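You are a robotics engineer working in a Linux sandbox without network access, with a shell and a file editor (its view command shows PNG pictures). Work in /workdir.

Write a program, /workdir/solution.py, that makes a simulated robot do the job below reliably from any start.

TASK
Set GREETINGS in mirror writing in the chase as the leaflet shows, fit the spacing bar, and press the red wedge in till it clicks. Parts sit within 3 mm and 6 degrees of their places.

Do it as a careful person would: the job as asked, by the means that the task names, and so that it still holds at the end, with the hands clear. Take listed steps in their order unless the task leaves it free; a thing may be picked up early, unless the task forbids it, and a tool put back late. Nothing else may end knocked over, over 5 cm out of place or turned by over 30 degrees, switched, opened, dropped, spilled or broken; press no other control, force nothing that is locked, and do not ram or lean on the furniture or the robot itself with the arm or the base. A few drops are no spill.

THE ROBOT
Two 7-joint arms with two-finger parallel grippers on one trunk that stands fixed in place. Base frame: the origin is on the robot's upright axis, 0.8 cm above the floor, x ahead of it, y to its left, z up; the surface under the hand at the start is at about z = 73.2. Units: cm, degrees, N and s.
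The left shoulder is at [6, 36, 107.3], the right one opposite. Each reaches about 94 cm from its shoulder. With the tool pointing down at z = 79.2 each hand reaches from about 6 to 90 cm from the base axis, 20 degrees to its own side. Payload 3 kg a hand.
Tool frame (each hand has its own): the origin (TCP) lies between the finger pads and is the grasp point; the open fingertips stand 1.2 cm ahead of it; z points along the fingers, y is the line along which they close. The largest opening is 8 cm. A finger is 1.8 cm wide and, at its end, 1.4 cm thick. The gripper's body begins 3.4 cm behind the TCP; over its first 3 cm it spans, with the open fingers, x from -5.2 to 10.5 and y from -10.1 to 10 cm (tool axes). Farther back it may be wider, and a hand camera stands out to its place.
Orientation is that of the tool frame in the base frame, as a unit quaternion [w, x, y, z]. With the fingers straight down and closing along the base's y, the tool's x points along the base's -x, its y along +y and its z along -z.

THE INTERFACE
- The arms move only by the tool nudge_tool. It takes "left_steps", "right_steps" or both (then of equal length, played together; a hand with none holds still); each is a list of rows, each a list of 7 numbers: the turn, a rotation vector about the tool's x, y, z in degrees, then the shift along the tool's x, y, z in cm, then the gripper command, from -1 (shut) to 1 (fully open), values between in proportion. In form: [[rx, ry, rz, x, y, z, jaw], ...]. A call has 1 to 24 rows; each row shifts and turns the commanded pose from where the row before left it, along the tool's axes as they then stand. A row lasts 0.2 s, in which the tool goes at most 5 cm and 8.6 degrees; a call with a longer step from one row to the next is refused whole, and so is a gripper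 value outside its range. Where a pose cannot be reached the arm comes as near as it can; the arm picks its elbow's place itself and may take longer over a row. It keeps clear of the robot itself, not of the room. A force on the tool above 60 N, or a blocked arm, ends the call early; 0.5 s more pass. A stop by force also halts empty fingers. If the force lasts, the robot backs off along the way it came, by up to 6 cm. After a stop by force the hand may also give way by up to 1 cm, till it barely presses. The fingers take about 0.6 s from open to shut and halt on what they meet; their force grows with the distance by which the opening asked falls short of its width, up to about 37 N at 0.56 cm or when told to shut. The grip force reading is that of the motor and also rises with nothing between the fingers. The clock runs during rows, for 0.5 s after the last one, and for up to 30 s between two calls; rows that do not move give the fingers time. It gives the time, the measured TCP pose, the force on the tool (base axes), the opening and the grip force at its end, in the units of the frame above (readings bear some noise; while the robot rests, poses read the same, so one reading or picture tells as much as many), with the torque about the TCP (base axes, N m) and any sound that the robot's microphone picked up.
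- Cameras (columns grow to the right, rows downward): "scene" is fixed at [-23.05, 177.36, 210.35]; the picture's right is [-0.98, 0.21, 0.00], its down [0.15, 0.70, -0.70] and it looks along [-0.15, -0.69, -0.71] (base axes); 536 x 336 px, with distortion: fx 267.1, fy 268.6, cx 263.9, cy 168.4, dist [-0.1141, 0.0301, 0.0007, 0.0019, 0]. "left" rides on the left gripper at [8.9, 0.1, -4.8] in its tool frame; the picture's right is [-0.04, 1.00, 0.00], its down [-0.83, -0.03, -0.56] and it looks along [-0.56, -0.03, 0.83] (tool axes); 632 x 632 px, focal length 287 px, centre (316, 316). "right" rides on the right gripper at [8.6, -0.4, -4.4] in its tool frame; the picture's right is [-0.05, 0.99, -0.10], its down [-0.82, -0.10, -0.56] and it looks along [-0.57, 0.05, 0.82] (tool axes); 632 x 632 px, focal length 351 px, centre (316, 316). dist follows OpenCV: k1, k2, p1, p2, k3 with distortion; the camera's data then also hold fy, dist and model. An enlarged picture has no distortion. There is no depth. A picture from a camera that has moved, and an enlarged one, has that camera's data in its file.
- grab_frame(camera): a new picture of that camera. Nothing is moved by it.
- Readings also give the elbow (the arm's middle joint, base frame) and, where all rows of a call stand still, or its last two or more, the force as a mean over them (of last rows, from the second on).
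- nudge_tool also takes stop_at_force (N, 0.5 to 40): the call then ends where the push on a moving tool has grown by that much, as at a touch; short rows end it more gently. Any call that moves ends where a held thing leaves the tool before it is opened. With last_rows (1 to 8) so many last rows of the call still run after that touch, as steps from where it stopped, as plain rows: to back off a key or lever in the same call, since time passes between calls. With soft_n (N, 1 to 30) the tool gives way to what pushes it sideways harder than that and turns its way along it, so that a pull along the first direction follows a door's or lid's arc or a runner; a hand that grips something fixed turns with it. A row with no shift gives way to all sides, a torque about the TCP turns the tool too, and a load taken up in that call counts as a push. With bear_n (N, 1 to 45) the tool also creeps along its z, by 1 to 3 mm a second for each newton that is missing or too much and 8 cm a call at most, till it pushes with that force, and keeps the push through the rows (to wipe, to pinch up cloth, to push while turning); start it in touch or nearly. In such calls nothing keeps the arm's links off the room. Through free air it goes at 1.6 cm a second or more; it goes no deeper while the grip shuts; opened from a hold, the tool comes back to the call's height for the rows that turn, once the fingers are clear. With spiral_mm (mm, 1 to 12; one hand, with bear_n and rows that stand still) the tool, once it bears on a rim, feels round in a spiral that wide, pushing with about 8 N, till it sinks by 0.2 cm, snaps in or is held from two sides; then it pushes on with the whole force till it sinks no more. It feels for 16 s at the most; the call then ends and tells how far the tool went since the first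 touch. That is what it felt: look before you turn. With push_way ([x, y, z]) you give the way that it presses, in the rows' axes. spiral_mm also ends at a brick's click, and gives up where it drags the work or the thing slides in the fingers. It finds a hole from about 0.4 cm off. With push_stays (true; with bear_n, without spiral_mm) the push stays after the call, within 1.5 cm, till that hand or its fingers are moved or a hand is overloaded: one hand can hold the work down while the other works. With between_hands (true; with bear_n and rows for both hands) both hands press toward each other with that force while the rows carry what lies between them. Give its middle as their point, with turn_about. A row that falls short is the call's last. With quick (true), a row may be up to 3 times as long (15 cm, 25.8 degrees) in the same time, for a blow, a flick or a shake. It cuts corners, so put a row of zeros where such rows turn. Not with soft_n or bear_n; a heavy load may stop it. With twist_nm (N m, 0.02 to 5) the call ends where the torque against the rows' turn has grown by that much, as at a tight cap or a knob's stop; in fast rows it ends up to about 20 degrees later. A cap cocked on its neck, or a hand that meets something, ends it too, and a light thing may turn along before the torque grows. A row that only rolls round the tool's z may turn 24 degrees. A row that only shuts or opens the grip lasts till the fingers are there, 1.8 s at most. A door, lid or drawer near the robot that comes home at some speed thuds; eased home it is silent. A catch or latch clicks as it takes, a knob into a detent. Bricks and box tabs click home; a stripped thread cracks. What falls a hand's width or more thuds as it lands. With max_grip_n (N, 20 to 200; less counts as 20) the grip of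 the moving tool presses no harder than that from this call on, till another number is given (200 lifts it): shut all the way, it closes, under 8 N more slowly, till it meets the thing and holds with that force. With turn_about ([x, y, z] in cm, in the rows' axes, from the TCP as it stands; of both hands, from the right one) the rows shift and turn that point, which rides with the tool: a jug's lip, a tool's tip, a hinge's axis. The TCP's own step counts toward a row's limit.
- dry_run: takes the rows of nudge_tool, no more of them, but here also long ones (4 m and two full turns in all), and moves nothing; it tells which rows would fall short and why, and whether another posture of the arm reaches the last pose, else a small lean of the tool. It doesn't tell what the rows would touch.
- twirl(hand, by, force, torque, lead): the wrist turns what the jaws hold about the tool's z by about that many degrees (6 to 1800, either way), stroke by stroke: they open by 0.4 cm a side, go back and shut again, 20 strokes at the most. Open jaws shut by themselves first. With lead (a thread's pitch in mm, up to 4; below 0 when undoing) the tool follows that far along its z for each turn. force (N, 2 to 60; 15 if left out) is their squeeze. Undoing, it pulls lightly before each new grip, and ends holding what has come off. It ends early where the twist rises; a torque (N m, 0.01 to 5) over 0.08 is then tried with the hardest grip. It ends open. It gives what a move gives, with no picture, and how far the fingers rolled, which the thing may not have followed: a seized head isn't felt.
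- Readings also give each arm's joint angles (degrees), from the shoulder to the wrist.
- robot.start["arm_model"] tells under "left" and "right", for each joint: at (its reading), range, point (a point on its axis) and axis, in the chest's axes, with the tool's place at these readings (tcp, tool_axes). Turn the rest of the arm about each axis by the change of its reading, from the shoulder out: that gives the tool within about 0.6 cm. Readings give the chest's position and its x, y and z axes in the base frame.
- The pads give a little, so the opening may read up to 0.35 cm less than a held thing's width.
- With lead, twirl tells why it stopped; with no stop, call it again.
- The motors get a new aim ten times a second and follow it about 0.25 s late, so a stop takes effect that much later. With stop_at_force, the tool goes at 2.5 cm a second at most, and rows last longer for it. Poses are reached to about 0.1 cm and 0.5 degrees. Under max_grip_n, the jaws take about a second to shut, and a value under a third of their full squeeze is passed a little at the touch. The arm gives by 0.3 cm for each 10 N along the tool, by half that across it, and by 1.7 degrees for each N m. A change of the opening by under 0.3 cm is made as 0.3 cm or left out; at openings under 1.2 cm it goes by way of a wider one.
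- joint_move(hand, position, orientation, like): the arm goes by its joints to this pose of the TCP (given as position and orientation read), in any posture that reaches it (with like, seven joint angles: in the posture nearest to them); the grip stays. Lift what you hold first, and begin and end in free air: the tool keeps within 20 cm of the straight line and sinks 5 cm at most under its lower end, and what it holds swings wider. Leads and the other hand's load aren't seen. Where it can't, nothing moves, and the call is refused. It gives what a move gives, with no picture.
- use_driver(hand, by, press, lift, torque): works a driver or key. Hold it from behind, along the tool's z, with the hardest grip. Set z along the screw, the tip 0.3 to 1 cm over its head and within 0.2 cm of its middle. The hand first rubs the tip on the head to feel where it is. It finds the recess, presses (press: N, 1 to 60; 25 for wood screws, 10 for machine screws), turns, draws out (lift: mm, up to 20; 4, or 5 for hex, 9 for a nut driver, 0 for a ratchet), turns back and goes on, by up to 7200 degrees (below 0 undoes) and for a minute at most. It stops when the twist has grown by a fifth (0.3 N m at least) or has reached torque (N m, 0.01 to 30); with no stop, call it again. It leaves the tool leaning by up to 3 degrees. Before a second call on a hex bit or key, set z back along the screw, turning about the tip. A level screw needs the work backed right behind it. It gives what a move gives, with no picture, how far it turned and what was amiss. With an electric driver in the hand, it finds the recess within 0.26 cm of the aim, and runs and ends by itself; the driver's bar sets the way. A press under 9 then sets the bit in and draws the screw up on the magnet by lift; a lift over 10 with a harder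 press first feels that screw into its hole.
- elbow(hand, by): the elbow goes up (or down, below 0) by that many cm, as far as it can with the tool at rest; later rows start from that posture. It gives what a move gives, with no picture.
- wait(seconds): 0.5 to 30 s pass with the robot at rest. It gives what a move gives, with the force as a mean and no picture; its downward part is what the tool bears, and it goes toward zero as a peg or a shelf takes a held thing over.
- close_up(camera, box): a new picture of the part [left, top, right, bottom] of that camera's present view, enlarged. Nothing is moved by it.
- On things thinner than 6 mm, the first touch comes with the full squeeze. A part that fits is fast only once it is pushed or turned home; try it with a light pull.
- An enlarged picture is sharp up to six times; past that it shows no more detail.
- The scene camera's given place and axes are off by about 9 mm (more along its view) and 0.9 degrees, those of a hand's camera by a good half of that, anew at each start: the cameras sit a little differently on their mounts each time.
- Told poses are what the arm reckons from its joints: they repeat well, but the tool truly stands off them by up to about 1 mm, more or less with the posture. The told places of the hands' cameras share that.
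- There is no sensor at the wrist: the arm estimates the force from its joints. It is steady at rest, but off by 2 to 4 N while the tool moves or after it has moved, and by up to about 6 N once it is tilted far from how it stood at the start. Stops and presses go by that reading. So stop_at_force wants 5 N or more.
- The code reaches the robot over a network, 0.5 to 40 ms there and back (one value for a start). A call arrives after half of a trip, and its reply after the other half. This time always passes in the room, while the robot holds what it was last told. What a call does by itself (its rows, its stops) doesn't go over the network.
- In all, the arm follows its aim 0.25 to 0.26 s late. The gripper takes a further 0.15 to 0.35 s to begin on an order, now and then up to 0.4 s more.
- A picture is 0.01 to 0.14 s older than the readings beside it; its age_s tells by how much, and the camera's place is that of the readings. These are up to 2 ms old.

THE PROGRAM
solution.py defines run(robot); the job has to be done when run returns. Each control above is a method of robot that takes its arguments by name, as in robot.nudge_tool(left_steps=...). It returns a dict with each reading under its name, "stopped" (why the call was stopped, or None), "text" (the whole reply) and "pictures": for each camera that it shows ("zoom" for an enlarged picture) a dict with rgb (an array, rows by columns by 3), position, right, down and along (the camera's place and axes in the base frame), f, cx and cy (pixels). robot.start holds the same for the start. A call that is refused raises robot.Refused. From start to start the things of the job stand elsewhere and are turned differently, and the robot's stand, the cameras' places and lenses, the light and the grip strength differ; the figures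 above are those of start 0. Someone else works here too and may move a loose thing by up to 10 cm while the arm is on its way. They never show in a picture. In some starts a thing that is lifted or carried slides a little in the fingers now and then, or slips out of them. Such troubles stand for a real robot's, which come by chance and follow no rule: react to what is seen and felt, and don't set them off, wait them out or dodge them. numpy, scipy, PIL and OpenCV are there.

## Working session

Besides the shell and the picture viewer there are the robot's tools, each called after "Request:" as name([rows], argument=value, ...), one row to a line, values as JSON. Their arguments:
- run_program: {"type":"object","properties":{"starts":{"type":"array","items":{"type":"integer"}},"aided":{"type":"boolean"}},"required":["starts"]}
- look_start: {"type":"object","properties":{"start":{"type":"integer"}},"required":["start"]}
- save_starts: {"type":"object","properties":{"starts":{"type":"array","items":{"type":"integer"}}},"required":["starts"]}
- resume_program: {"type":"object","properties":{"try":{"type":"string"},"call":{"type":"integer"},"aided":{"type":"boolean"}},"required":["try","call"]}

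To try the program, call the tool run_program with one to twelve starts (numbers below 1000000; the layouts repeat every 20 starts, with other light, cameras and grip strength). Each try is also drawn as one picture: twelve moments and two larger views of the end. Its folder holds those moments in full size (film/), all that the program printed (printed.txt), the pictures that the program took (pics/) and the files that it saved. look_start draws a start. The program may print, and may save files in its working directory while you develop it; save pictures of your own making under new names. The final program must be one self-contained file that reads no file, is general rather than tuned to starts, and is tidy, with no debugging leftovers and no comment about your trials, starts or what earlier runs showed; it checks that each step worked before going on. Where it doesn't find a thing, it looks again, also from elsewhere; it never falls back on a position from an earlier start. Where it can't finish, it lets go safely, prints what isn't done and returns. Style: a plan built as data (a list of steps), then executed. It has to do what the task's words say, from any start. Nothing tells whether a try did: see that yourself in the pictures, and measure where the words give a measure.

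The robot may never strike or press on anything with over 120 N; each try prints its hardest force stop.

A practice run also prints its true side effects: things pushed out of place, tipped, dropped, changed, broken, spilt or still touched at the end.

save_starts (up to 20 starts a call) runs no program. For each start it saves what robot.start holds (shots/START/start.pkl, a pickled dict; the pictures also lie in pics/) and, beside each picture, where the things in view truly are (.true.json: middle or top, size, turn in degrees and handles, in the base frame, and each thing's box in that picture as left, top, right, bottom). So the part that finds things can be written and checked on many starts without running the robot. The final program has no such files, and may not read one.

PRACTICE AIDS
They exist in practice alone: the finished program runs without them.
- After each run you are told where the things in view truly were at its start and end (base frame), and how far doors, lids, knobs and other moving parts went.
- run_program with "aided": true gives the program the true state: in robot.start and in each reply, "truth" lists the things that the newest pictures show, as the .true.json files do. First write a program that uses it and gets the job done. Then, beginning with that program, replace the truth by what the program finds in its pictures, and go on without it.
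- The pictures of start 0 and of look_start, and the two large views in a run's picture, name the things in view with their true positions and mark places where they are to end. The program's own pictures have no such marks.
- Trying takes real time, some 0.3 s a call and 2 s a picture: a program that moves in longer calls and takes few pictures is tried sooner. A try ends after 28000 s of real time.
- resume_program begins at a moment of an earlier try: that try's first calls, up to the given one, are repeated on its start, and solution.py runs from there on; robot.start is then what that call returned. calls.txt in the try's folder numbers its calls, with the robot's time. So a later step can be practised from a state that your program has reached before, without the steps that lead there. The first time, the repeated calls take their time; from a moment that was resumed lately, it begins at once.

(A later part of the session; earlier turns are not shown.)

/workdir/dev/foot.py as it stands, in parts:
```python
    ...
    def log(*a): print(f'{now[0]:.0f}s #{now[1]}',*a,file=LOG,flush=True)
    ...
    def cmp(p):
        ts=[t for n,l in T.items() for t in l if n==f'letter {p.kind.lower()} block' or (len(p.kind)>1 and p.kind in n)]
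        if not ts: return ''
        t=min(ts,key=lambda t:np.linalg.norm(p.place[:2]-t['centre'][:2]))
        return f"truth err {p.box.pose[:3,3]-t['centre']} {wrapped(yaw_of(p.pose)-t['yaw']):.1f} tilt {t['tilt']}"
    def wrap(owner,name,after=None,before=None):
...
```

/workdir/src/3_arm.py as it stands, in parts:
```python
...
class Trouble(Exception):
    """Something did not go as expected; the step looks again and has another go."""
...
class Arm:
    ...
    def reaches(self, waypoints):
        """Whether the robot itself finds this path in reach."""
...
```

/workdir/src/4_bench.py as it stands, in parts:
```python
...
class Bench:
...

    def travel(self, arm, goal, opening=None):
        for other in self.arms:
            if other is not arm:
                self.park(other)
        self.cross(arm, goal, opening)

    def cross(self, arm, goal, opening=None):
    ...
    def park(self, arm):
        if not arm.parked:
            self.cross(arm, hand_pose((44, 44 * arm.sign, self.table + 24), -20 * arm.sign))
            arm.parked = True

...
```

```bash
cd /workdir && cat src/5_grasps.py src/6_skills.py src/7_plan.py dev/foot.py dev/lib.py dev/mk.sh
```

```text
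# ---------------------------------------------------------------- choosing grips

HOVER, FINGER_ROOM = 4.5, 0.28


@dataclass
class Transfer:
    """One carry: the arm, its tool's pose in the part's frame, and where the part goes."""
    arm: Arm
    grip: np.ndarray
    goal: np.ndarray
    cost: float
    final: bool


def grips(part, final):
    """Tool poses in the part's frame with their cost. A final grip is one that can put the part in the chase:
    it takes the part's front and back, and so high up that the fingers stay over the chase and the set parts."""
    if part.kind == "bar":
        stances = [(quarter, offset) for quarter in (0, 180) for offset in (3.2, 5.0)]
    else:
        stances = [(0, 0), (180, 0)]
        if not final:
            stances += [(quarter, offset) for quarter in (90, 270) for offset in (0, -0.4, 0.4, -0.8, 0.8)]
            stances += [(quarter, side * part.size[0] / 5) for quarter in (0, 180) for side in (-1, 1)]
    if not final:
        depth = 1.3
    elif part.kind in LETTERS:
        depth = part.size[2] - POCKET_DEPTH * part.scale - 0.3
    else:
        depth = 0.58 if part.kind == "bar" else 0.7
    for (quarter, offset), tilt in itertools.product(stances, (0, -6, 6, -12, 12, -17, 18, 24, 30, 36)):
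        if final and abs(tilt) > 18:
            continue
        sine, cosine = np.sin(np.radians(abs(tilt))), np.cos(np.radians(tilt))
        middle = PAD_HALF * (cosine + sine * (1 if final else 0.4)) - depth
        grip = turn(z=quarter) @ hand_pose((-offset, 0, middle), 0, tilt) @ shift(z=-PAD_MIDDLE)
        yield grip, abs(tilt) / (4 if final else 15) + abs(offset) / 2


def span(part, grip):
    """The part's width between the fingers."""
    return abs(grip[:3, 1]) @ part.size


class Planner:
    """Chooses the arm and the grip for a part, by way of a free spot on the table where no one grip will do."""

    def __init__(self, bench):
        self.bench = bench

    def room(self, arm, part, grip, obstacles, margin=FINGER_ROOM):
        skin = apply(part.pose @ grip, arm.skin(span(part, grip) + 2 * margin))
        return self.bench.clearance(skin, obstacles)

    def effort(self, arm, part, grip, obstacles):
        """The cost of having the hand in this grip on the part, infinite where it cannot be there."""
        tool = part.pose @ grip
        strain = max(arm.strain(tool), arm.strain(raised(tool, HOVER)))
        if strain == np.inf:
            return strain
        room = self.room(arm, part, grip, obstacles)
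        return strain + 6 * max(0, 0.3 - room) if room > 0.05 else np.inf

    def opening(self, arm, part, grip):
        """As wide an opening as the neighbours allow."""
        obstacles = self.bench.obstacles(but=[part])
        margin = next((margin for margin in (0.7, 0.55, 0.4)
                       if self.room(arm, part, grip, obstacles, margin) > 0.25), FINGER_ROOM)
        return span(part, grip) + 2 * margin

    def insertions(self, part, goal):
        obstacles = self.bench.obstacles(but=[part])
        goals = [goal, goal @ turn(z=180)] if part.kind in REVERSIBLE else [goal]
        ways = [Transfer(arm, grip, pose, cost + self.effort(arm, replace(part, pose=self.let_go(part, pose)), grip,
                                                             obstacles), True)
                for arm in self.bench.arms for grip, cost in grips(part, True) for pose in goals]
        return [way for way in ways if way.cost < np.inf]

    @staticmethod
    def let_go(part, goal):
        """About where the part is when the fingers open: the bar and the wedge are too low to be carried home."""
        return raised(goal, {"bar": 1.25, "wedge": 1.0}.get(part.kind, 0))

    def pickups(self, part, but=()):
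        obstacles = self.bench.obstacles(but=[part, *but])
        ways = [Transfer(arm, grip, None, cost + self.effort(arm, part, grip, obstacles), False)
                for arm in self.bench.arms for grip, cost in grips(part, False)]
        return sorted((way for way in ways if way.cost < np.inf), key=lambda way: way.cost)

    def free_spots(self, part):
        """Places on the bare table in front of the chase and the trays, handiest first."""
        bench = self.bench
        x, y = np.meshgrid(np.arange(42, bench.chase.place[0] - 6, 2.0), np.arange(-26, 27, 2.0))
        spots = np.column_stack([x.ravel(), y.ravel(), np.full(x.size, bench.table + part.size[2])])
        reach = part.size[:2].max() / 2
        free = bench.chase.box.distance(spots) > reach + 4
        free &= apply(inverse(bench.chase.pose), spots)[:, 1] < 0
        for box in bench.on_trays:
            free &= box.distance(spots) > reach + 8
        for other in bench.loose:
            if other is not part:
                free &= other.box.distance(spots) > reach + 3.5
        cost = abs(spots[:, 1] - bench.chase.place[1] / 3) / 2 + abs(spots[:, 0] - 60)
        chosen = []
        for spot in spots[free][np.argsort(cost[free])]:
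            if all(np.linalg.norm(spot - other) > 7 for other in chosen):
                chosen.append(spot)
        return chosen[:5]

    def stopovers(self, part, insertions):
        """Carries to a free spot, turned so that one of the insertions, if any are given, can follow."""
        pickups = self.pickups(part)
        obstacles = self.bench.obstacles(but=[part])
        insertions = sorted(insertions, key=lambda way: way.cost)[:4]
        ways = []
        for (rank, spot), yaw in itertools.product(enumerate(self.free_spots(part)), range(0, 360, 15)):
            rest = replace(part, pose=shift(*spot) @ turn(z=yaw))
            onward = min((way.cost + self.carry(way.arm, way.grip, rest.pose, way.goal) for way in insertions),
                         default=0)
            if onward < np.inf:
                ways += [replace(way, goal=rest.pose, cost=3 + rank / 3 + onward + way.cost
                                 + self.carry(way.arm, way.grip, rest.pose, part.pose)) for way in pickups[:12]]
        ways = sorted((way for way in ways if way.cost < np.inf), key=lambda way: way.cost)[:40]
        return [way for way in ways if self.effort(way.arm, replace(part, pose=way.goal), way.grip, obstacles) < np.inf]

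    @staticmethod
    def carry(arm, grip, here, there):
        """The cost of holding the part here, and of the turn that takes it there."""
        strain = max(arm.strain(here @ grip), arm.strain(raised(here @ grip, HOVER)))
        return strain + abs(arm.heading(here @ grip) - arm.heading(there @ grip)) / 180 if strain < np.inf else strain

    def choose(self, part, goal=None):
        """The next carry on the part's way to its goal in the chase, or just out of the way; None if there is none."""
        insertions = self.insertions(part, goal) if goal is not None else []
        if goal is not None and not insertions:
            raise Trouble("neither arm gets at that place in the chase")
        obstacles = self.bench.obstacles(but=[part])
        ways = [replace(way, cost=way.cost + self.effort(way.arm, part, way.grip, obstacles)
                        + self.carry(way.arm, way.grip, part.pose, way.goal)) for way in insertions]
        for way in sorted(ways + self.stopovers(part, insertions), key=lambda way: way.cost)[:25]:
            if way.cost < np.inf and self.confirmed(part, way):
                return way
        return None

    def confirmed(self, part, way):
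        """Has the robot check the whole path of a carry."""
        arm, opening = way.arm, span(part, way.grip) + 1.4
        pick, put = part.pose @ way.grip, way.goal @ way.grip
        out = self.bench.route(arm, arm.aim, pick, opening)
        over = self.bench.route(arm, pick, put, opening, replace(part, pose=inverse(way.grip)))
        return out is not None and over is not None and arm.reaches(out + over)

    def blocker(self, part):
        """A neighbour that can be lifted and whose going frees the part; one of the word's letters if possible."""
        near = [other for other in self.bench.loose if other is not part and other.box.distance(part.place) < 5]
        near.sort(key=lambda other: (other.kind in SPARES, other.box.distance(part.place)))
        movable = [other for other in near if self.pickups(other)]
        freeing = [other for other in movable if self.pickups(part, but=[other])]
        return next(iter(freeing or (movable if self.pickups(part, but=near) else [])), None)


# ---------------------------------------------------------------- the work

def seat_of(kind, index=0):
    """Where a part's top belongs in the chase's frame, at nominal size: letters from the right along the front."""
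    width, depth, height = SHAPES[kind].size
    front, top = -POCKET_WIDTH / 2, height - POCKET_DEPTH
    if kind == "bar":
        return np.array([0, (front + BLOCK_DEPTH + POCKET_WIDTH / 2) / 2, top])
    if kind == "wedge":
        return np.array([(width - POCKET_LENGTH) / 2 + 0.06, front + BLOCK_DEPTH / 2 + 0.02, top])
    taken = sum(SHAPES[letter].size[0] + LETTER_GAP for letter in WORD[:index + 1])
    return np.array([POCKET_LENGTH / 2 - taken + width / 2, front + depth / 2, top])


class Typesetter:
    """The steps of the job. Each one checks its own result and raises Trouble where that is not right."""

    def __init__(self, robot):
        self.bench = Bench(robot)
        self.planner = Planner(self.bench)
        self.borrowed = []

    def seat_pose(self, seat):
        return self.bench.chase.pose @ shift(*seat * self.bench.scale)

    # -- looking

    def survey(self):
        self.bench.survey()

    def calibrate(self):
        self.bench.calibrate_cameras()

    def take_stock(self):
        bench = self.bench
        wanted = [*WORD, "bar", "wedge"]

        def missing():
            kinds = [part.kind for part in bench.loose]
            return sorted({kind for kind in wanted if kinds.count(kind) < wanted.count(kind)})

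        bench.search(lambda: not missing())
        bench.on_trays = [part.box for part in bench.loose]
        if missing():
            raise Trouble(f"not found: {', '.join(missing())}")

    def check_chase(self, arm, others=()):
        """Measures the chase from where the hand is, and returns the picture."""
        bench = self.bench
        view = arm.snap()
        boxes = [Box(part.box.pose, part.box.half + 0.15) for part in (*bench.in_chase(), *others)]
        for reach in (0.3, 1.5):
            sighting = fit(view, bench.chase, reach, lift=0.3, lean=0.2, blockers=boxes)
            if sighting.sure and sighting.visible > 0.15:
                bench.chase.pose = sighting.part.pose
                return view
        return None

    def check_load(self, arm):
        """Measures how the part sits in the fingers, and returns how far it had slid."""
        held = replace(arm.load, pose=arm.pose @ arm.load.pose)
        if abs(arm.width - span(held, inverse(arm.load.pose))) > 0.5:
            raise Trouble(f"the {held.kind} is no longer in the fingers")
        view = arm.zoom(np.vstack([held.outline + way for way in 0.7 * np.vstack([np.eye(3), -np.eye(3)])]))
        slides = sorted(itertools.product((0, -0.4, 0.4, -0.8, 0.8), (0, 0.4), (0, -15, 15, -30, 30)),
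                        key=lambda slide: np.linalg.norm(np.divide(slide, (1, 1, 30))))
        best = None
        for along, down, swing in slides:
            guess = replace(held, pose=arm.pose @ shift(along, 0, down + 1) @ turn(y=swing) @ shift(z=-1) @ arm.load.pose)
            sighting = fit(view, guess, 0.25, slide=0.5, lift=0.5, lean=10)
            best = max(best or sighting, sighting, key=lambda each: each.match)
            if best.match > 0.85:
                break
        if not best.sure:
            raise Trouble(f"cannot make out the {held.kind} in the fingers")
        arm.load = replace(held, pose=inverse(arm.pose) @ best.part.pose)
        return apart(held.pose, best.part.pose)

    # -- carrying

    def pick(self, part, way):
        """Looks at the part from close by and lifts it; False if it has moved and the grip must be chosen anew."""
        bench, arm, grip = self.bench, way.arm, way.grip
        expected = part.pose
        bench.travel(arm, raised(part.pose @ grip, HOVER), WIDEST if part.kind == "bar" else span(part, grip) + 2)
        if part not in bench.scan(arm, part.place, 13 if part.kind == "bar" else 7):
            return False
        distance, angle = apart(expected, part.pose)
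        if distance > 1 or angle > 8 or self.planner.effort(arm, part, grip, bench.obstacles(but=[part])) == np.inf:
            return False
        tool = part.pose @ grip
        arm.opening = self.planner.opening(arm, part, grip)
        arm.go(raised(tool, 1.8), pace=1.5, dwell=1)
        arm.settle(raised(tool, 1.8))
        if arm.move(tool, pace=0.5, stop_at_force=7) or arm.pose[2, 3] > tool[2, 3] + 0.2:
            arm.go(raised(tool, HOVER))
            raise Trouble(f"the fingers met something beside the {part.kind}")
        arm.set_jaws(0)
        if abs(arm.width - span(part, grip) + 0.1) > 0.35:
            arm.set_jaws(max(arm.width, span(part, grip)) + 2 * FINGER_ROOM)
            arm.go(raised(tool, HOVER))
            raise Trouble(f"the fingers did not shut on the {part.kind}")
        bench.loose.remove(part)
        held = inverse(arm.pose) @ part.pose
        arm.load = replace(part, pose=shift(y=-held[1, 3]) @ held)
        arm.go(raised(tool, 1.0), pace=0.6)
        return True

    @staticmethod
    def holding(arm, pose):
        """The tool's pose that puts the held part at this pose."""
        return pose @ inverse(arm.load.pose)

    def release(self, arm):
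        part = replace(arm.load, pose=levelled(arm.pose @ arm.load.pose))
        arm.set_jaws(arm.width + 0.9)
        arm.load = None
        arm.go(raised(arm.aim, HOVER), pace=1.5, dwell=1)
        return part

    def set_down(self, arm, goal):
        """Stands the held part on the table or a tray, by touch."""
        self.bench.travel(arm, self.holding(arm, raised(goal, 1.0)))
        self.check_load(arm)
        arm.go(self.holding(arm, raised(goal, 0.6)), pace=1)
        self.touch_down(arm, 1.2)
        self.bench.loose.append(self.release(arm))

    def touch_down(self, arm, most):
        lowest = raised(arm.aim, -most)
        if not arm.move(lowest, pace=0.25, stop_at_force=5) and arm.pose[2, 3] < lowest[2, 3] + 0.1:
            raise Trouble(f"nothing under the {arm.load.kind} to stand it on")
        arm.move(raised(arm.aim, arm.pose[2, 3] - arm.aim[2, 3]))

    def fetch(self, kind, seat):
        """Gets a part of this kind into a grip that can seat it, and returns the arm that holds it."""
        bench, planner = self.bench, self.planner
        for _ in range(10):
            def choices():
                return [part for part in bench.loose if part.kind == kind]

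            if not bench.search(choices, bench.last_seen(kind)):
                raise Trouble(f"no {kind} is to be seen")
            options = [(way, part) for part in choices() if (way := planner.choose(part, self.seat_pose(seat)))]
            if not options:
                blockers = filter(None, map(planner.blocker, choices()))
                options = [(way, part) for part in blockers if (way := planner.choose(part))]
            if not options:
                raise Trouble(f"neither hand can get a grip on the {kind}")
            way, part = min(options, key=lambda option: (not option[0].final, option[0].cost))
            if self.pick(part, way):
                if way.final:
                    return way.arm, way.goal
                if part.kind in SPARES:
                    self.borrowed.append(part)
                self.set_down(way.arm, way.goal)
        raise Trouble(f"the {kind} could not be fetched")

    def bring(self, kind, seat, offset):
        """Holds a part over its seat, shifted by offset, with both measured from there. Returns arm and seat pose."""
        bench = self.bench
        arm, goal = self.fetch(kind, seat)
        way_round = inverse(self.seat_pose(seat)) @ goal
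        bench.travel(arm, self.holding(arm, raised(goal, CRUISE)))
        if not self.check_chase(arm, [replace(arm.load, pose=arm.pose @ arm.load.pose)]):
            raise Trouble("the chase is not where it was")
        self.check_load(arm)
        arm.load.pose = arm.load.pose @ inverse(way_round)
        goal = self.seat_pose(seat)
        arm.go(self.holding(arm, goal @ shift(*offset)), pace=1, dwell=1)
        self.check_load(arm)
        arm.settle(self.holding(arm, goal @ shift(*offset)))
        return arm, goal

    def inspect(self, arm, part, seat):
        """How far a part in the chase is off its seat (along, back, up, turn), recorded in the chase's frame."""
        bench = self.bench
        if not self.check_chase(arm, [part]):
            raise Trouble("the chase is not where it was")
        view = arm.zoom(ring(part.place, 3) if part.kind != "bar" else part.outline)
        boxes = [Box(other.box.pose, other.box.half - 0.1) for other in bench.in_chase()]
        sighting = fit(view, replace(part, pose=self.seat_pose(seat)), 0.3, lift=0.5, lean=5, blockers=boxes)
        if not sighting.sure:
            raise Trouble(f"the {part.kind} does not show in its place")
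        return replace(part, pose=inverse(bench.chase.pose) @ sighting.part.pose)

    # -- setting

    def set_letter(self, index):
        kind = WORD[index]
        seat = seat_of(kind, index)
        arm, goal = self.bring(kind, seat, (-0.3, 0.3, 1.3))
        path = [self.holding(arm, goal @ shift(*offset)) for offset in
                ((-0.25, 0.25, 0.15), (-0.25, 0, 0.15), (0, -0.03, 0.12), (0, -0.03, -0.05))]
        if arm.move(*path, pace=0.25, dwell=1, stop_at_force=8):
            raise Trouble(f"the {kind} met something on its way into the chase")
        part = self.inspect(arm, self.release(arm), seat)
        self.bench.seated.append(part)

    def fit_bar(self):
        seat = seat_of("bar")
        arm, goal = self.bring("bar", seat, (0, 0.3, 2.6))
        fingertips = apply(self.holding(arm, goal), arm.skin(arm.width))[:, 2].min()
        height = self.seat_pose(seat_of(WORD[0]))[2, 3] + 0.06 - fingertips
        path = [self.holding(arm, goal @ shift(*offset)) for offset in
                ((0, 0.3, max(height, 1.25)), (0, -0.03, max(height, 1.25)), (0, -0.02, height))]
        arm.move(*path, pace=0.25, dwell=1, stop_at_force=8)
        part = self.inspect(arm, self.release(arm), seat)
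        self.bench.seated.append(part)

    def insert_wedge(self):
        seat = seat_of("wedge")
        arm, goal = self.bring("wedge", seat, (-0.1, 0, 2.6))
        fingertips = apply(self.holding(arm, goal), arm.skin(arm.width))[:, 2].min()
        height = self.seat_pose(seat_of("bar"))[2, 3] + 0.08 - fingertips
        path = [self.holding(arm, goal @ shift(*offset)) for offset in ((-0.05, -0.05, 1.4), (0, 0, 1.2), (0, 0, height))]
        arm.move(*path, pace=0.25, dwell=1, stop_at_force=8)
        part = self.inspect(arm, self.release(arm), seat)
        self.bench.seated.append(part)
        self.arm = arm

    def press_wedge(self):
        arm = self.arm
        seat = seat_of("wedge")
        tool = self.seat_pose(seat) @ hand_pose((-0.2, 0, FINGERTIP), 180 if arm.side == "right" else 0)
        arm.opening = 0
        arm.go(raised(tool, 1.5), pace=1, dwell=2)
        for k in range(25):
            arm.move(raised(arm.aim, -0.15))
            print("press", (inverse(tool) @ arm.pose)[:3, 3], arm.force, [l for l in arm.reading["text"].split("\n") if "click" in l or "sound" in l])
            if "click" in arm.reading["text"]:
                break
        arm.go(raised(tool, HOVER), dwell=1)
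        arm.set_jaws(4)
        self.inspect(arm, self.bench.seated.pop(), seat)

    def clear_hands(self):
        for arm in self.bench.arms:
            self.bench.park(arm)

    def recover(self):
        pass


# ---------------------------------------------------------------- the plan

@dataclass
class Step:
    purpose: str
    action: object
    arguments: tuple = ()
    tries: int = 3


PLAN = [
    Step("find the chase and the leaflet", Typesetter.survey),
    Step("calibrate the hand cameras", Typesetter.calibrate),
    Step("find all the parts", Typesetter.take_stock),
    *(Step(f"set letter {index + 1}, {letter}", Typesetter.set_letter, (index,), 6)
      for index, letter in enumerate(WORD)),
    Step("fit the spacing bar", Typesetter.fit_bar, tries=6),
    Step("put the red wedge in its gap", Typesetter.insert_wedge, tries=6),
    Step("press the wedge in till it clicks", Typesetter.press_wedge),
    Step("take the hands clear", Typesetter.clear_hands),
]


def carry_out(step, typesetter):
    for _ in range(step.tries):
        try:
            step.action(typesetter, *step.arguments)
            return True
        except Trouble as trouble:
            print(f"While trying to {step.purpose}: {trouble}.")
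            return False
    return False


def run(robot):
    typesetter = Typesetter(robot)
    for number, step in enumerate(PLAN):
        if not carry_out(step, typesetter):
            print("Not done: " + "; ".join(left.purpose for left in PLAN[number:]) + ".")
            return
    print("Done.")


import pickle,time,traceback
np.set_printoptions(precision=2,suppress=True,linewidth=170)
_run=run
def run(robot):
    LOG=open('log.txt','w')
    now=[0.,0]
    def log(*a): print(f'{now[0]:.0f}s #{now[1]}',*a,file=LOG,flush=True)
    globals()['log']=log
    T={}
    def note(d):
        now[0]=d.get('t',now[0])
        if d.get('truth'):
            for n in {t['name'] for t in d['truth']}: T[n]=[t for t in d['truth'] if t['name']==n]
        if d.get('stopped'): log('  STOPPED',d['stopped'])
        for l in d['text'].split('\n'):
            if not l.startswith(('t:','left_','right_','chest','left joints','right joints','taken','every row')) and 'times;' not in l and not d.get('stopped'): log('  text:',l[:200])
        return d
    note(robot.start)
    def hook(n):
        f=getattr(robot,n)
        def g(**k):
            now[1]+=1
            return note(f(**k))
        setattr(robot,n,g)
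    for n in ('grab_frame','close_up','nudge_tool','dry_run'): hook(n)
    def cmp(p):
        ts=[t for n,l in T.items() for t in l if n==f'letter {p.kind.lower()} block' or (len(p.kind)>1 and p.kind in n)]
        if not ts: return ''
        t=min(ts,key=lambda t:np.linalg.norm(p.place[:2]-t['centre'][:2]))
        return f"truth err {p.box.pose[:3,3]-t['centre']} {wrapped(yaw_of(p.pose)-t['yaw']):.1f} tilt {t['tilt']}"
    def wrap(owner,name,after=None,before=None):
        f=getattr(owner,name) if owner else globals()[name]
        def g(*a,**k):
            if before: before(*a,**k)
            r=f(*a,**k)
            if after: after(r,*a,**k)
            return r
        if owner: setattr(owner,name,g)
        else: globals()[name]=g
    last=[None];B=[None]
    wrap(None,'fit',lambda r,*a,**k:last.__setitem__(0,r))
    wrap(None,'carry_out',before=lambda s,t:(log('==',s.purpose),B.__setitem__(0,t)))
    wrap(None,'adjust',lambda r,tr:log('adjust',[len(t) for t in tr],r[0][:3,3],rotation_of(r[0]),'miss',round(r[2],4),'scale',round(np.mean([p.scale for p in r[1] if p.kind not in SPARES]),4),cmp(r[1][0])))
    def gr(w): return f"q{np.degrees(np.arctan2(-w.grip[0,1],w.grip[1,1])):.0f} tilt{np.degrees(np.arcsin(w.grip[2,0])):.0f}"
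    wrap(Typesetter,'pick',lambda r,s,p,w:log(' pick',p.kind,w.arm.side,'final' if w.final else f'via {w.goal[:2,3]}',gr(w),f'cost {w.cost:.1f}',r,p.place,f'w {w.arm.width}',cmp(p)))
    wrap(Typesetter,'check_load',lambda r,s,a:log('  load',np.array(r),f'm{last[0].match:.2f}',a.load.place))
    wrap(Typesetter,'check_chase',lambda r,s,*a:log('  chase',f'm{last[0].match:.2f} v{last[0].visible:.2f}',s.bench.chase.place,f'{yaw_of(s.bench.chase.pose):.2f} {tilt_of(s.bench.chase.pose):.2f}'))
    wrap(Typesetter,'inspect',lambda r,s,a,p,seat:log(' SEAT',r.kind,r.place-seat*s.bench.scale,rotation_of(r.pose),f'm{last[0].match:.2f} v{last[0].visible:.2f}'))
    _T=Trouble.__init__
    Trouble.__init__=lambda s,*a:(log('TROUBLE',*a),_T(s,*a))[1]
    t0=time.process_time()
    try: _run(robot)
    finally:
        b=B[0].bench;log('cpu',time.process_time()-t0)
        pickle.dump(dict(T=T,mounts={a.side:a.mount for a in b.arms},table=b.table,scale=b.scale,chase=b.chase and b.chase.pose,leaflet=b.leaflet and (b.leaflet.pose,b.leaflet.half),loose=[(p.kind,p.pose,p.scale) for p in b.loose],seated=[(p.kind,p.pose,p.scale) for p in b.seated]),open('state.pkl','wb'))
import glob,pickle,sys,time
exec(compile(''.join(open(f).read() for f in sorted(glob.glob('/workdir/src/[0-9]_*.py'))),'src','exec'))
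np.set_printoptions(precision=3,suppress=True,linewidth=170)
import json,os
def load(run,n):
    f=glob.glob(f'/workdir/runs/{run:03d}_*/pics/{n:03d}_*.png')[0]
    p={k:(np.array(v) if isinstance(v,list) else v) for k,v in json.load(open(f[:-3]+'json')).items()};p['rgb']=cv2.imread(f)[...,::-1].copy();return p
def state(run): return pickle.load(open(glob.glob(f'/workdir/runs/{run:03d}_*/state.pkl')[0],'rb'))
def draw(v,parts,col=(0,255,0),gamma=.75):
    im=(255*(np.clip(v.image-6,0,255)/255)**gamma).astype(np.uint8)[...,::-1].copy()
    for p in parts:
        for u,s in zip(v.pixels(p.outline),v.sees(p.outline)):
            if abs(u).max()<2000: cv2.circle(im,(int(round(u[0])),int(round(u[1]))),0,col if s else (255,0,0),-1)
    return np.ascontiguousarray(im[::-1,::-1])
cd /workdir; cat src/[0-9]_*.py $1 > solution.py; python3 -c "import ast;ast.parse(open('solution.py').read())"
```

Request:
run_program(starts=[0], aided=true)

```text
start 0: the program ran to its end; ended at 271 s after 280 calls; force stops 0; side effects: none; picture: runs/007_start0/film.png
truly, at the start (base frame, cm): type chase middle [67.6, -14.5, 74.1], turned -91.0 degrees; letter g block middle [72.4, 20.9, 74.8], turned 16.0 degrees; letter r block middle [66.1, 11.3, 74.8], turned 167.0 degrees; letter e block middle [70.4, 10.6, 74.8], turned -125.0 degrees; letter e block middle [67.9, 27.9, 74.8], turned 16.0 degrees; letter t block middle [67.2, 15.9, 74.8], turned 69.0 degrees; letter i block middle [78.9, 8.0, 74.8], turned 20.0 degrees; letter n block middle [75.3, 24.8, 74.8], turned 144.0 degrees; letter g block middle [80.5, 20.8, 74.8], turned 114.0 degrees; letter s block middle [72.5, 15.0, 74.8], turned -13.0 degrees; spacing bar middle [68.1, -43.7, 74.6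], turned -12.0 degrees; red wedge middle [68.5, -38.1, 74.6], turned 109.0 degrees; letter o block middle [66.8, 22.6, 74.9], turned -102.0 degrees; type tray middle [73.1, 18.6, 73.6], turned -102.0 degrees; letter a block middle [79.5, 14.6, 74.8], turned 81.0 degrees; furniture tray middle [68.7, -41.6, 73.6], turned -115.0 degrees
truly, at the end (base frame, cm): type chase middle [67.6, -14.5, 74.1], turned -91.0 degrees; letter g block middle [56.0, -3.9, 74.3], turned -90.0 degrees; letter r block middle [66.1, 11.3, 74.8], turned 167.0 degrees; letter e block middle [70.4, 10.6, 74.8], turned -125.0 degrees; letter e block middle [67.9, 27.9, 74.8], turned 16.0 degrees; letter t block middle [67.2, 15.9, 74.8], turned 69.0 degrees; letter i block middle [78.9, 8.0, 74.8], turned 20.0 degrees; letter n block middle [75.3, 24.8, 74.8], turned 144.0 degrees; letter g block middle [80.5, 20.8, 74.8], turned 114.0 degrees; letter s block middle [72.5, 15.0, 74.8], turned -13.0 degrees; spacing bar middle [68.1, -43.7, 74.6], turned -12.0 degrees; red wedge middle [68.5, -38.1, 74.6], turned 109.0 degrees; type tray middle [73.1, 18.6, 73.6], turned -102.0 degrees; letter o block middle [66.8, 22.6, 74.9], turned -102.0 degrees; letter a block middle [79.5, 14.6, 74.8], turned 81.0 degrees; furniture tray middle [68.7, -41.6, 73.6], turned -115.0 degrees
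While trying to set letter 1, G: the G could not be fetched.
Not done: set letter 1, G; set letter 2, R; set letter 3, E; set letter 4, E; set letter 5, T; set letter 6, I; set letter 7, N; set letter 8, G; set letter 9, S; fit the spacing bar; put the red wedge in its gap; press the wedge in till it clicks; take the hands clear.
```

```bash
cd /workdir && cat runs/007_start0/log.txt | cut -c1-220 | head -120
```

```text
0s #0 == find the chase and the leaflet
3s #4 == calibrate the hand cameras
32s #17 adjust [5, 5, 5, 5, 5, 5, 5, 5, 5, 5] [ 0.1  -0.14 -0.22] [ 0.32  0.45 -0.16] miss 0.0076 scale 0.954 truth err [0.04 0.01 0.07] -0.2 tilt 0
55s #30 adjust [5] [-0.17  0.6   0.82] [ 0.16  0.38 -0.16] miss 0.0085 scale 0.9567 truth err [ 0.03  0.01 -0.06] -0.3 tilt 0
55s #30 == find all the parts
73s #36 == set letter 1, G
89s #48  pick G left via [56. -4.] q-0 tilt-0 cost 3.6 True [72.53 20.91 75.9 ] w 3.16 truth err [ 0.13  0.01 -0.92] -0.3 tilt 0
93s #50   load [0.09 0.28] m0.95 [ 0.07  0.08 -0.06]
95s #52   STOPPED stopped in row 5 (left hand): the force on the tool changed by as much as was asked; the commanded pose now lies on the row's line, as far along as the tool got
99s #57   text: right hand would fall short: row 3, 4, 5, 6 (row 3: the arm would meet the other arm; short by 14.3 cm and 50.0 degrees; another posture of the arm reaches the last pose)
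99s #58   text: right hand would fall short: row 2, 3, 4, 5, 6 (row 2: the arm would meet the other arm; short by 14.1 cm and 6.0 degrees; another posture of the arm reaches the last pose)
99s #59   text: right hand would fall short: row 3, 4, 5, 6 (row 3: the arm would meet the other arm; short by 15.0 cm and 52.0 degrees; another posture of the arm reaches the last pose)
99s #60   text: right hand would fall short: row 2, 3, 4, 5, 6 (row 2: the arm would meet the other arm; short by 14.9 cm and 7.0 degrees; another posture of the arm reaches the last pose)
99s #61   text: right hand would fall short: row 3, 4, 5, 6 (row 3: the arm would meet the other arm; short by 14.9 cm and 52.0 degrees; another posture of the arm reaches the last pose)
99s #62   text: right hand would fall short: row 3, 4, 5, 6, 7 (row 3: the arm would meet the other arm; short by 14.3 cm and 50.0 degrees; no clear posture reaches the last pose from here)
99s #63   text: right hand would fall short: row 3, 4, 5, 6, 7 (row 3: the arm would meet the other arm; short by 14.3 cm and 50.0 degrees; no clear posture reaches the last pose from here)
99s #64   text: right hand would fall short: row 3, 4, 5, 6, 7 (row 3: the arm would meet the other arm; short by 14.3 cm and 50.0 degrees; no clear posture reaches the last pose from here)
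99s #65   text: right hand would fall short: row 2, 3, 4, 5, 6 (row 2: the arm would meet the other arm; short by 10.2 cm and 16.0 degrees; no clear posture reaches the last pose from here)
111s #75  pick G left via [56. -4.] q-0 tilt-0 cost 3.5 True [56.12 -4.07 75.5 ] w 3.16 truth err [ 0.12 -0.07 -0.93] 0.2 tilt 0
114s #77   load [0.06 0.27] m0.96 [-0.04  0.06 -0.09]
116s #79   STOPPED stopped in row 4 (left hand): the force on the tool changed by as much as was asked; the commanded pose now lies on the row's line, as far along as the tool got
120s #84   text: right hand would fall short: row 2, 3, 4, 5 (row 2: the arm would meet the other arm; short by 10.3 cm and 19.0 degrees; another posture of the arm reaches the last pose)
120s #85   text: right hand would fall short: row 2, 3, 4, 5 (row 2: the arm would meet the other arm; short by 9.2 cm and 18.0 degrees; another posture of the arm reaches the last pose)
120s #86   text: right hand would fall short: row 2, 3, 4, 5 (row 2: the arm would meet the other arm; short by 12.0 cm and 22.0 degrees; another posture of the arm reaches the last pose)
120s #87   text: right hand would fall short: row 2, 3, 4, 5 (row 2: the arm would meet the other arm; short by 10.5 cm and 22.0 degrees; another posture of the arm reaches the last pose)
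120s #88   text: right hand would fall short: row 3, 4, 5, 6 (row 3: the arm would meet the other arm; short by 9.5 cm and 20.0 degrees; another posture of the arm reaches the last pose)
120s #89   text: right hand would fall short: row 3, 4, 5, 6, 7 (row 3: the arm would meet the other arm; short by 15.3 cm and 58.0 degrees; no clear posture reaches the last pose from here)
120s #90   text: right hand would fall short: row 2, 3, 4, 5, 6 (row 2: the arm would meet the other arm; short by 10.3 cm and 19.0 degrees; no clear posture reaches the last pose from here)
120s #91   text: right hand would fall short: row 2, 3, 4, 5, 6 (row 2: the arm would meet the other arm; short by 11.9 cm and 1.0 degrees; no clear posture reaches the last pose from here)
120s #92   text: right hand would fall short: row 3, 4, 5, 6, 7 (row 3: the arm would meet the other arm; short by 15.3 cm and 58.0 degrees; no clear posture reaches the last pose from here)
120s #93   text: right hand would fall short: row 2, 3, 4, 5, 6 (row 2: the arm would meet the other arm; short by 10.3 cm and 19.0 degrees; no clear posture reaches the last pose from here)
120s #94   text: right hand would fall short: row 2, 3, 4, 5, 6 (row 2: the arm would meet the other arm; short by 11.9 cm and 1.0 degrees; no clear posture reaches the last pose from here)
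132s #104  pick G left via [56. -4.] q-0 tilt-0 cost 3.1 True [55.9  -3.98 75.46] w 3.16 truth err [ 0.   -0.18 -0.96] 0.2 tilt 0
134s #106   load [0.12 0.08] m0.95 [ 0.05  0.02 -0.15]
136s #108   STOPPED stopped in row 5 (left hand): the force on the tool changed by as much as was asked; the commanded pose now lies on the row's line, as far along as the tool got
140s #113   text: right hand would fall short: row 2, 3, 4, 5 (row 2: the arm would meet the other arm; short by 10.3 cm and 19.0 degrees; another posture of the arm reaches the last pose)
140s #114   text: right hand would fall short: row 2, 3, 4, 5 (row 2: the arm would meet the other arm; short by 9.0 cm and 16.0 degrees; another posture of the arm reaches the last pose)
140s #115   text: right hand would fall short: row 2, 3, 4, 5 (row 2: the arm would meet the other arm; short by 11.9 cm and 22.0 degrees; another posture of the arm reaches the last pose)
140s #116   text: right hand would fall short: row 2, 3, 4, 5 (row 2: the arm would meet the other arm; short by 11.5 cm and 24.0 degrees; another posture of the arm reaches the last pose)
140s #117   text: right hand would fall short: row 3, 4, 5, 6 (row 3: the arm would meet the other arm; short by 9.6 cm and 20.0 degrees; another posture of the arm reaches the last pose)
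140s #118   text: right hand would fall short: row 2, 3, 4, 5, 6 (row 2: the arm would meet the other arm; short by 10.3 cm and 19.0 degrees; no clear posture reaches the last pose from here)
140s #119   text: right hand would fall short: row 2, 3, 4, 5, 6 (row 2: the arm would meet the other arm; short by 11.5 cm and 1.0 degrees; no clear posture reaches the last pose from here)
140s #120   text: right hand would fall short: row 3, 4, 5, 6, 7 (row 3: the arm would meet the other arm; short by 15.1 cm and 58.0 degrees; no clear posture reaches the last pose from here)
151s #130  pick G left via [56. -4.] q-0 tilt-0 cost 3.1 True [56.11 -4.05 75.45] w 3.16 truth err [ 0.01 -0.15 -0.97] -0.1 tilt 0
153s #132   load [0.04 0.23] m0.94 [ 0.02  0.04 -0.06]
155s #134   STOPPED stopped in row 5 (left hand): the force on the tool changed by as much as was asked; the commanded pose now lies on the row's line, as far along as the tool got
159s #139   text: right hand would fall short: row 2, 3, 4, 5 (row 2: the arm would meet the other arm; short by 11.0 cm and 17.0 degrees; another posture of the arm reaches the last pose)
159s #140   text: right hand would fall short: row 2, 3, 4, 5 (row 2: the arm would meet the other arm; short by 11.6 cm and 18.0 degrees; another posture of the arm reaches the last pose)
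159s #141   text: right hand would fall short: row 2, 3, 4, 5 (row 2: the arm would meet the other arm; short by 8.9 cm and 14.0 degrees; another posture of the arm reaches the last pose)
159s #142   text: right hand would fall short: row 2, 3, 4, 5 (row 2: the arm would meet the other arm; short by 13.3 cm and 20.0 degrees; another posture of the arm reaches the last pose)
159s #143   text: right hand would fall short: row 2, 3, 4, 5, 6 (row 2: the arm would meet the other arm; short by 11.0 cm and 17.0 degrees; no clear posture reaches the last pose from here)
159s #144   text: right hand would fall short: row 2, 3, 4, 5, 6 (row 2: the arm would meet the other arm; short by 14.3 cm and 6.0 degrees; no clear posture reaches the last pose from here)
159s #145   text: right hand would fall short: row 3, 4, 5, 6, 7 (row 3: the arm would meet the other arm; short by 14.2 cm and 50.0 degrees; no clear posture reaches the last pose from here)
169s #153  pick G left via [56. -4.] q-0 tilt-0 cost 3.0 True [56.04 -3.97 75.47] w 3.16 truth err [ 0.04  0.03 -0.95] -0.1 tilt 0
171s #155   load [0.05 0.14] m0.92 [-0.06  0.04 -0.05]
173s #157   STOPPED stopped in row 5 (left hand): the force on the tool changed by as much as was asked; the commanded pose now lies on the row's line, as far along as the tool got
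177s #162   text: right hand would fall short: row 2, 3, 4, 5 (row 2: the arm would meet the other arm; short by 11.2 cm and 17.0 degrees; another posture of the arm reaches the last pose)
177s #163   text: right hand would fall short: row 2, 3, 4, 5 (row 2: the arm would meet the other arm; short by 11.6 cm and 18.0 degrees; another posture of the arm reaches the last pose)
177s #164   text: right hand would fall short: row 2, 3, 4, 5 (row 2: the arm would meet the other arm; short by 9.2 cm and 14.0 degrees; another posture of the arm reaches the last pose)
177s #165   text: right hand would fall short: row 2, 3, 4, 5, 6 (row 2: the arm would meet the other arm; short by 11.2 cm and 17.0 degrees; no clear posture reaches the last pose from here)
177s #166   text: right hand would fall short: row 2, 3, 4, 5, 6 (row 2: the arm would meet the other arm; short by 13.9 cm and 6.0 degrees; no clear posture reaches the last pose from here)
177s #167   text: right hand would fall short: row 3, 4, 5, 6, 7 (row 3: the arm would meet the other arm; short by 14.2 cm and 50.0 degrees; no clear posture reaches the last pose from here)
188s #177  pick G left via [56. -4.] q-0 tilt-0 cost 3.0 True [56.   -3.96 75.48] w 3.16 truth err [ 0.1  -0.06 -0.95] 0.5 tilt 0
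190s #179   load [0.05 0.24] m0.93 [ 0.02  0.04 -0.14]
192s #181   STOPPED stopped in row 5 (left hand): the force on the tool changed by as much as was asked; the commanded pose now lies on the row's line, as far along as the tool got
196s #186   text: right hand would fall short: row 2, 3, 4, 5 (row 2: the arm would meet the other arm; short by 11.3 cm and 17.0 degrees; another posture of the arm reaches the last pose)
196s #187   text: right hand would fall short: row 2, 3, 4, 5 (row 2: the arm would meet the other arm; short by 9.2 cm and 14.0 degrees; another posture of the arm reaches the last pose)
196s #188   text: right hand would fall short: row 2, 3, 4, 5 (row 2: the arm would meet the other arm; short by 12.0 cm and 18.0 degrees; another posture of the arm reaches the last pose)
196s #189   text: right hand would fall short: row 2, 3, 4, 5, 6 (row 2: the arm would meet the other arm; short by 11.3 cm and 17.0 degrees; no clear posture reaches the last pose from here)
196s #190   text: right hand would fall short: row 2, 3, 4, 5, 6 (row 2: the arm would meet the other arm; short by 14.2 cm and 6.0 degrees; no clear posture reaches the last pose from here)
196s #191   text: right hand would fall short: row 3, 4, 5, 6, 7 (row 3: the arm would meet the other arm; short by 14.5 cm and 51.0 degrees; no clear posture reaches the last pose from here)
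206s #199  pick G left via [56. -4.] q-0 tilt-0 cost 3.0 True [55.95 -3.97 75.46] w 3.16 truth err [ 0.05 -0.07 -1.06] 0.5 tilt 0
208s #201   load [0.06 0.22] m0.92 [ 0.06  0.03 -0.17]
210s #203   STOPPED stopped in row 5 (left hand): the force on the tool changed by as much as was asked; the commanded pose now lies on the row's line, as far along as the tool got
214s #208   text: right hand would fall short: row 2, 3, 4, 5 (row 2: the arm would meet the other arm; short by 11.3 cm and 17.0 degrees; another posture of the arm reaches the last pose)
214s #209   text: right hand would fall short: row 2, 3, 4, 5 (row 2: the arm would meet the other arm; short by 11.8 cm and 18.0 degrees; another posture of the arm reaches the last pose)
214s #210   text: right hand would fall short: row 2, 3, 4, 5 (row 2: the arm would meet the other arm; short by 9.0 cm and 14.0 degrees; another posture of the arm reaches the last pose)
214s #211   text: right hand would fall short: row 2, 3, 4, 5 (row 2: the arm would meet the other arm; short by 13.3 cm and 20.0 degrees; another posture of the arm reaches the last pose)
214s #212   text: right hand would fall short: row 2, 3, 4, 5, 6 (row 2: the arm would meet the other arm; short by 11.3 cm and 17.0 degrees; no clear posture reaches the last pose from here)
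214s #213   text: right hand would fall short: row 2, 3, 4, 5, 6 (row 2: the arm would meet the other arm; short by 13.9 cm and 6.0 degrees; no clear posture reaches the last pose from here)
214s #214   text: right hand would fall short: row 3, 4, 5, 6, 7 (row 3: the arm would meet the other arm; short by 14.3 cm and 50.0 degrees; no clear posture reaches the last pose from here)
225s #224  pick G left via [56. -4.] q-0 tilt-0 cost 3.0 True [56.03 -4.05 75.44] w 3.16 truth err [ 0.03 -0.05 -1.08] 0.4 tilt 0
227s #226   load [0.08 0.17] m0.94 [-0.03  0.06 -0.12]
229s #228   STOPPED stopped in row 5 (left hand): the force on the tool changed by as much as was asked; the commanded pose now lies on the row's line, as far along as the tool got
233s #233   text: right hand would fall short: row 2, 3, 4, 5 (row 2: the arm would meet the other arm; short by 11.3 cm and 17.0 degrees; another posture of the arm reaches the last pose)
233s #234   text: right hand would fall short: row 2, 3, 4, 5 (row 2: the arm would meet the other arm; short by 9.2 cm and 14.0 degrees; another posture of the arm reaches the last pose)
233s #235   text: right hand would fall short: row 2, 3, 4, 5 (row 2: the arm would meet the other arm; short by 11.6 cm and 18.0 degrees; another posture of the arm reaches the last pose)
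233s #236   text: right hand would fall short: row 2, 3, 4, 5, 6 (row 2: the arm would meet the other arm; short by 11.3 cm and 17.0 degrees; no clear posture reaches the last pose from here)
233s #237   text: right hand would fall short: row 2, 3, 4, 5, 6 (row 2: the arm would meet the other arm; short by 13.9 cm and 6.0 degrees; no clear posture reaches the last pose from here)
233s #238   text: right hand would fall short: row 3, 4, 5, 6, 7 (row 3: the arm would meet the other arm; short by 14.2 cm and 50.0 degrees; no clear posture reaches the last pose from here)
244s #248  pick G left via [56. -4.] q-0 tilt-0 cost 3.0 True [56.02 -3.96 75.47] w 3.16 truth err [ 0.02  0.04 -1.06] 0.1 tilt 0
246s #250   load [0.07 0.34] m0.94 [ 0.02  0.05 -0.11]
248s #252   STOPPED stopped in row 5 (left hand): the force on the tool changed by as much as was asked; the commanded pose now lies on the row's line, as far along as the tool got
252s #257   text: right hand would fall short: row 2, 3, 4, 5 (row 2: the arm would meet the other arm; short by 11.5 cm and 18.0 degrees; another posture of the arm reaches the last pose)
252s #258   text: right hand would fall short: row 2, 3, 4, 5 (row 2: the arm would meet the other arm; short by 11.9 cm and 18.0 degrees; another posture of the arm reaches the last pose)
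252s #259   text: right hand would fall short: row 2, 3, 4, 5 (row 2: the arm would meet the other arm; short by 9.2 cm and 14.0 degrees; another posture of the arm reaches the last pose)
252s #260   text: right hand would fall short: row 2, 3, 4, 5 (row 2: the arm would meet the other arm; short by 13.5 cm and 21.0 degrees; another posture of the arm reaches the last pose)
252s #261   text: right hand would fall short: row 2, 3, 4, 5, 6 (row 2: the arm would meet the other arm; short by 11.5 cm and 18.0 degrees; no clear posture reaches the last pose from here)
252s #262   text: right hand would fall short: row 2, 3, 4, 5, 6 (row 2: the arm would meet the other arm; short by 14.2 cm and 6.0 degrees; no clear posture reaches the last pose from here)
252s #263   text: right hand would fall short: row 3, 4, 5, 6, 7 (row 3: the arm would meet the other arm; short by 14.3 cm and 50.0 degrees; no clear posture reaches the last pose from here)
263s #273  pick G left via [56. -4.] q-0 tilt-0 cost 3.0 True [55.95 -4.09 75.47] w 3.16 truth err [-0.05 -0.09 -1.05] 0.2 tilt 0
265s #275   load [0.06 0.1 ] m0.94 [-0.04  0.05 -0.08]
267s #277   STOPPED stopped in row 5 (left hand): the force on the tool changed by as much as was asked; the commanded pose now lies on the row's line, as far along as the tool got
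271s #280 TROUBLE the G could not be fetched
271s #280 cpu 37.992073245
```

```bash
cd /workdir && python3 - <<'E'
import re
s=open('src/4_bench.py').read()
s=s.replace('''    def travel(self, arm, goal, opening=None):
        for other in self.arms:
            if other is not arm:
                self.park(other)
        self.cross(arm, goal, opening)
''','''    def make_way(self, arm):
        for other in self.arms:
            if other is not arm:
                self.park(other)

    def travel(self, arm, goal, opening=None):
        self.make_way(arm)
        self.cross(arm, goal, opening)
''')
open('src/4_bench.py','w').write(s)
s=open('src/5_grasps.py').read()
s=s.replace('''        return out is not None and over is not None and arm.reaches(out + over)
''','''        if out is None or over is None:
            return False
        self.bench.make_way(arm)
        return arm.reaches(out + over)
''')
open('src/5_grasps.py','w').write(s)
s=open('dev/foot.py').read()
s=s.replace("""    _T=Trouble.__init__""","""    def sc(r,s,a,c,rad):
        if r:
            p=min(r,key=lambda p:np.linalg.norm(p.place-c))
            log('  scan',rad,''.join(q.kind[0] for q in r),p.kind,cmp(p))
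        else: log('  scan',rad,'nothing')
    wrap(Bench,'scan',sc)
    _T=Trouble.__init__""").replace(",f'w {w.arm.width}',cmp(p))",",f'w {w.arm.width}')")
s=s.replace("log('  STOPPED',d['stopped'])","log('  STOPPED',d['stopped'][:70],d['left_ft_force'],d['right_ft_force'])").replace("l[:200]","l[:130]")
open('dev/foot.py','w').write(s)
E
sh dev/mk.sh dev/foot.py
```

```text
(no output)
```

Request:
run_program(starts=[0], aided=true)

```text
start 0: the program ran to its end; ended at 184 s after 121 calls; force stops 0; side effects: type e2 is still touched; picture: runs/008_start0/film.png
truly, at the start (base frame, cm): type chase middle [67.6, -14.5, 74.1], turned -91.0 degrees; letter g block middle [72.4, 20.9, 74.8], turned 16.0 degrees; letter r block middle [66.1, 11.3, 74.8], turned 167.0 degrees; letter e block middle [70.4, 10.6, 74.8], turned -125.0 degrees; letter e block middle [67.9, 27.9, 74.8], turned 16.0 degrees; letter t block middle [67.2, 15.9, 74.8], turned 69.0 degrees; letter i block middle [78.9, 8.0, 74.8], turned 20.0 degrees; letter n block middle [75.3, 24.8, 74.8], turned 144.0 degrees; letter g block middle [80.5, 20.8, 74.8], turned 114.0 degrees; letter s block middle [72.5, 15.0, 74.8], turned -13.0 degrees; spacing bar middle [68.1, -43.7, 74.6], turned -12.0 degrees; red wedge middle [68.5, -38.1, 74.6], turned 109.0 degrees; letter o block middle [66.8, 22.6, 74.9], turned -102.0 degrees; type tray middle [73.1, 18.6, 73.6], turned -102.0 degrees; letter a block middle [79.5, 14.6, 74.8], turned 81.0 degrees; furniture tray middle [68.7, -41.6, 73.6], turned -115.0 degrees
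truly, at the end (base frame, cm): type chase middle [67.6, -14.5, 74.1], turned -91.0 degrees; letter g block middle [66.5, -24.0, 75.1], turned -91.0 degrees; letter r block middle [66.6, -21.5, 75.1], turned -91.0 degrees; letter e block middle [66.6, -19.3, 78.7], turned -91.0 degrees; letter e block middle [67.9, 27.9, 74.8], turned 16.0 degrees; letter t block middle [67.2, 15.9, 74.8], turned 69.0 degrees; letter i block middle [78.9, 8.0, 74.8], turned 20.0 degrees; letter n block middle [75.3, 24.8, 74.8], turned 144.0 degrees; letter g block middle [80.5, 20.8, 74.8], turned 114.0 degrees; letter s block middle [72.5, 15.0, 74.8], turned -13.0 degrees; type leaflet middle [96.1, -17.4, 86.5], turned -96.0 degrees; letter a block middle [79.5, 14.6, 74.8], turned 81.0 degrees; letter o block middle [66.8, 22.6, 74.9], turned -102.0 degrees; type tray middle [73.1, 18.6, 73.6], turned -102.0 degrees
While trying to set letter 3, E: cannot make out the E in the fingers.
Not done: set letter 3, E; set letter 4, E; set letter 5, T; set letter 6, I; set letter 7, N; set letter 8, G; set letter 9, S; fit the spacing bar; put the red wedge in its gap; press the wedge in till it clicks; take the hands clear.
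```

```bash
cd /workdir && cat runs/008_start0/log.txt | cut -c1-200 | head -120; ls runs/008_start0/pics | tail -6
```

```text
0s #0 == find the chase and the leaflet
3s #4 == calibrate the hand cameras
12s #7   scan 17 NGGERSEOTALI T truth err [ 0.19 -0.4   0.47] -0.5 tilt 0
32s #17 adjust [5, 5, 5, 5, 5, 5, 5, 5, 5, 5] [ 0.04 -0.11 -0.25] [ 0.4   0.62 -0.27] miss 0.0077 scale 0.9569 truth err [ 0.03 -0.03  0.14] 0.7 tilt 0
54s #30 adjust [5] [-0.21  0.58  0.79] [ 0.07  0.46 -0.12] miss 0.0076 scale 0.9585 truth err [ 0.04  0.02 -0.07] -0.3 tilt 0
54s #30 == find all the parts
67s #33   scan 17 NGGERAESTOLI T truth err [ 0.1  -0.04 -0.11] -0.2 tilt 0
74s #36   scan 17 wb bar truth err [ 0.03  0.06 -0.08] 179.5 tilt 0
74s #36 == set letter 1, G
82s #41   scan 7 NGSOT G truth err [ 0.1  -0.09  0.04] 0.7 tilt 0
90s #48  pick G left via [56. -4.] q-90 tilt-0 cost 3.6 True [72.5  20.81 75.96] w 2.5
94s #50   load [0.01 0.38] m0.96 [ 0.02  0.01 -0.09]
96s #52   STOPPED stopped in row 4 (left hand): the force on the tool changed by as much [0.2, 1.0, 0.2] [2.4, -0.5, -0.8]
113s #62   scan 7 G G truth err [-0.03  0.07  0.04] -0.2 tilt 0
120s #69  pick G right final q180 tilt-0 cost 0.1 True [56.07 -4.03 75.46] w 3.16
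124s #71   chase m0.99 v0.59 [ 67.68 -14.43  74.92] -91.34 0.01
124s #72   load [0.06 0.2 ] m0.33 [-0.04 -0.06  0.23]
126s #74   load [0.04 0.08] m0.33 [-0.06 -0.03  0.23]
134s #81   chase m0.98 v0.83 [ 67.66 -14.43  74.91] -91.32 0.04
134s #82  SEAT G [ 0.01 -0.01  0.  ] [-0.05  0.18  0.01] m0.83 v1.00
134s #82 == set letter 2, R
140s #85   scan 7 RET R truth err [-0.05 -0.03 -0.03] -0.0 tilt 0
147s #92  pick R right final q180 tilt-0 cost 0.6 True [66.05 11.27 75.9 ] w 3.16
151s #94   chase m0.98 v0.57 [ 67.68 -14.47  74.93] -91.33 0.04
151s #95   load [0.05 0.13] m0.35 [ 0.04 -0.05  0.18]
153s #97   load [0.06 0.02] m0.30 [ 0.   -0.01  0.16]
162s #104   chase m0.98 v0.84 [ 67.67 -14.45  74.91] -91.29 0.06
162s #105  SEAT R [0.04 0.07 0.03] [ 0.04 -0.17  0.18] m0.82 v1.00
162s #105 == set letter 3, E
171s #110   scan 7 EST E truth err [-0.06  0.08 -0.02] 0.2 tilt 0
180s #118  pick E right final q180 tilt-0 cost 1.9 True [70.34 10.68 75.91] w 3.16
184s #120   chase m0.98 v0.49 [ 67.64 -14.44  74.94] -91.29 0.05
184s #121 TROUBLE cannot make out the E in the fingers
184s #121 cpu 30.412875397
134_zoom.json
134_zoom.png
145_right.json
145_right.png
146_zoom.json
146_zoom.png
```

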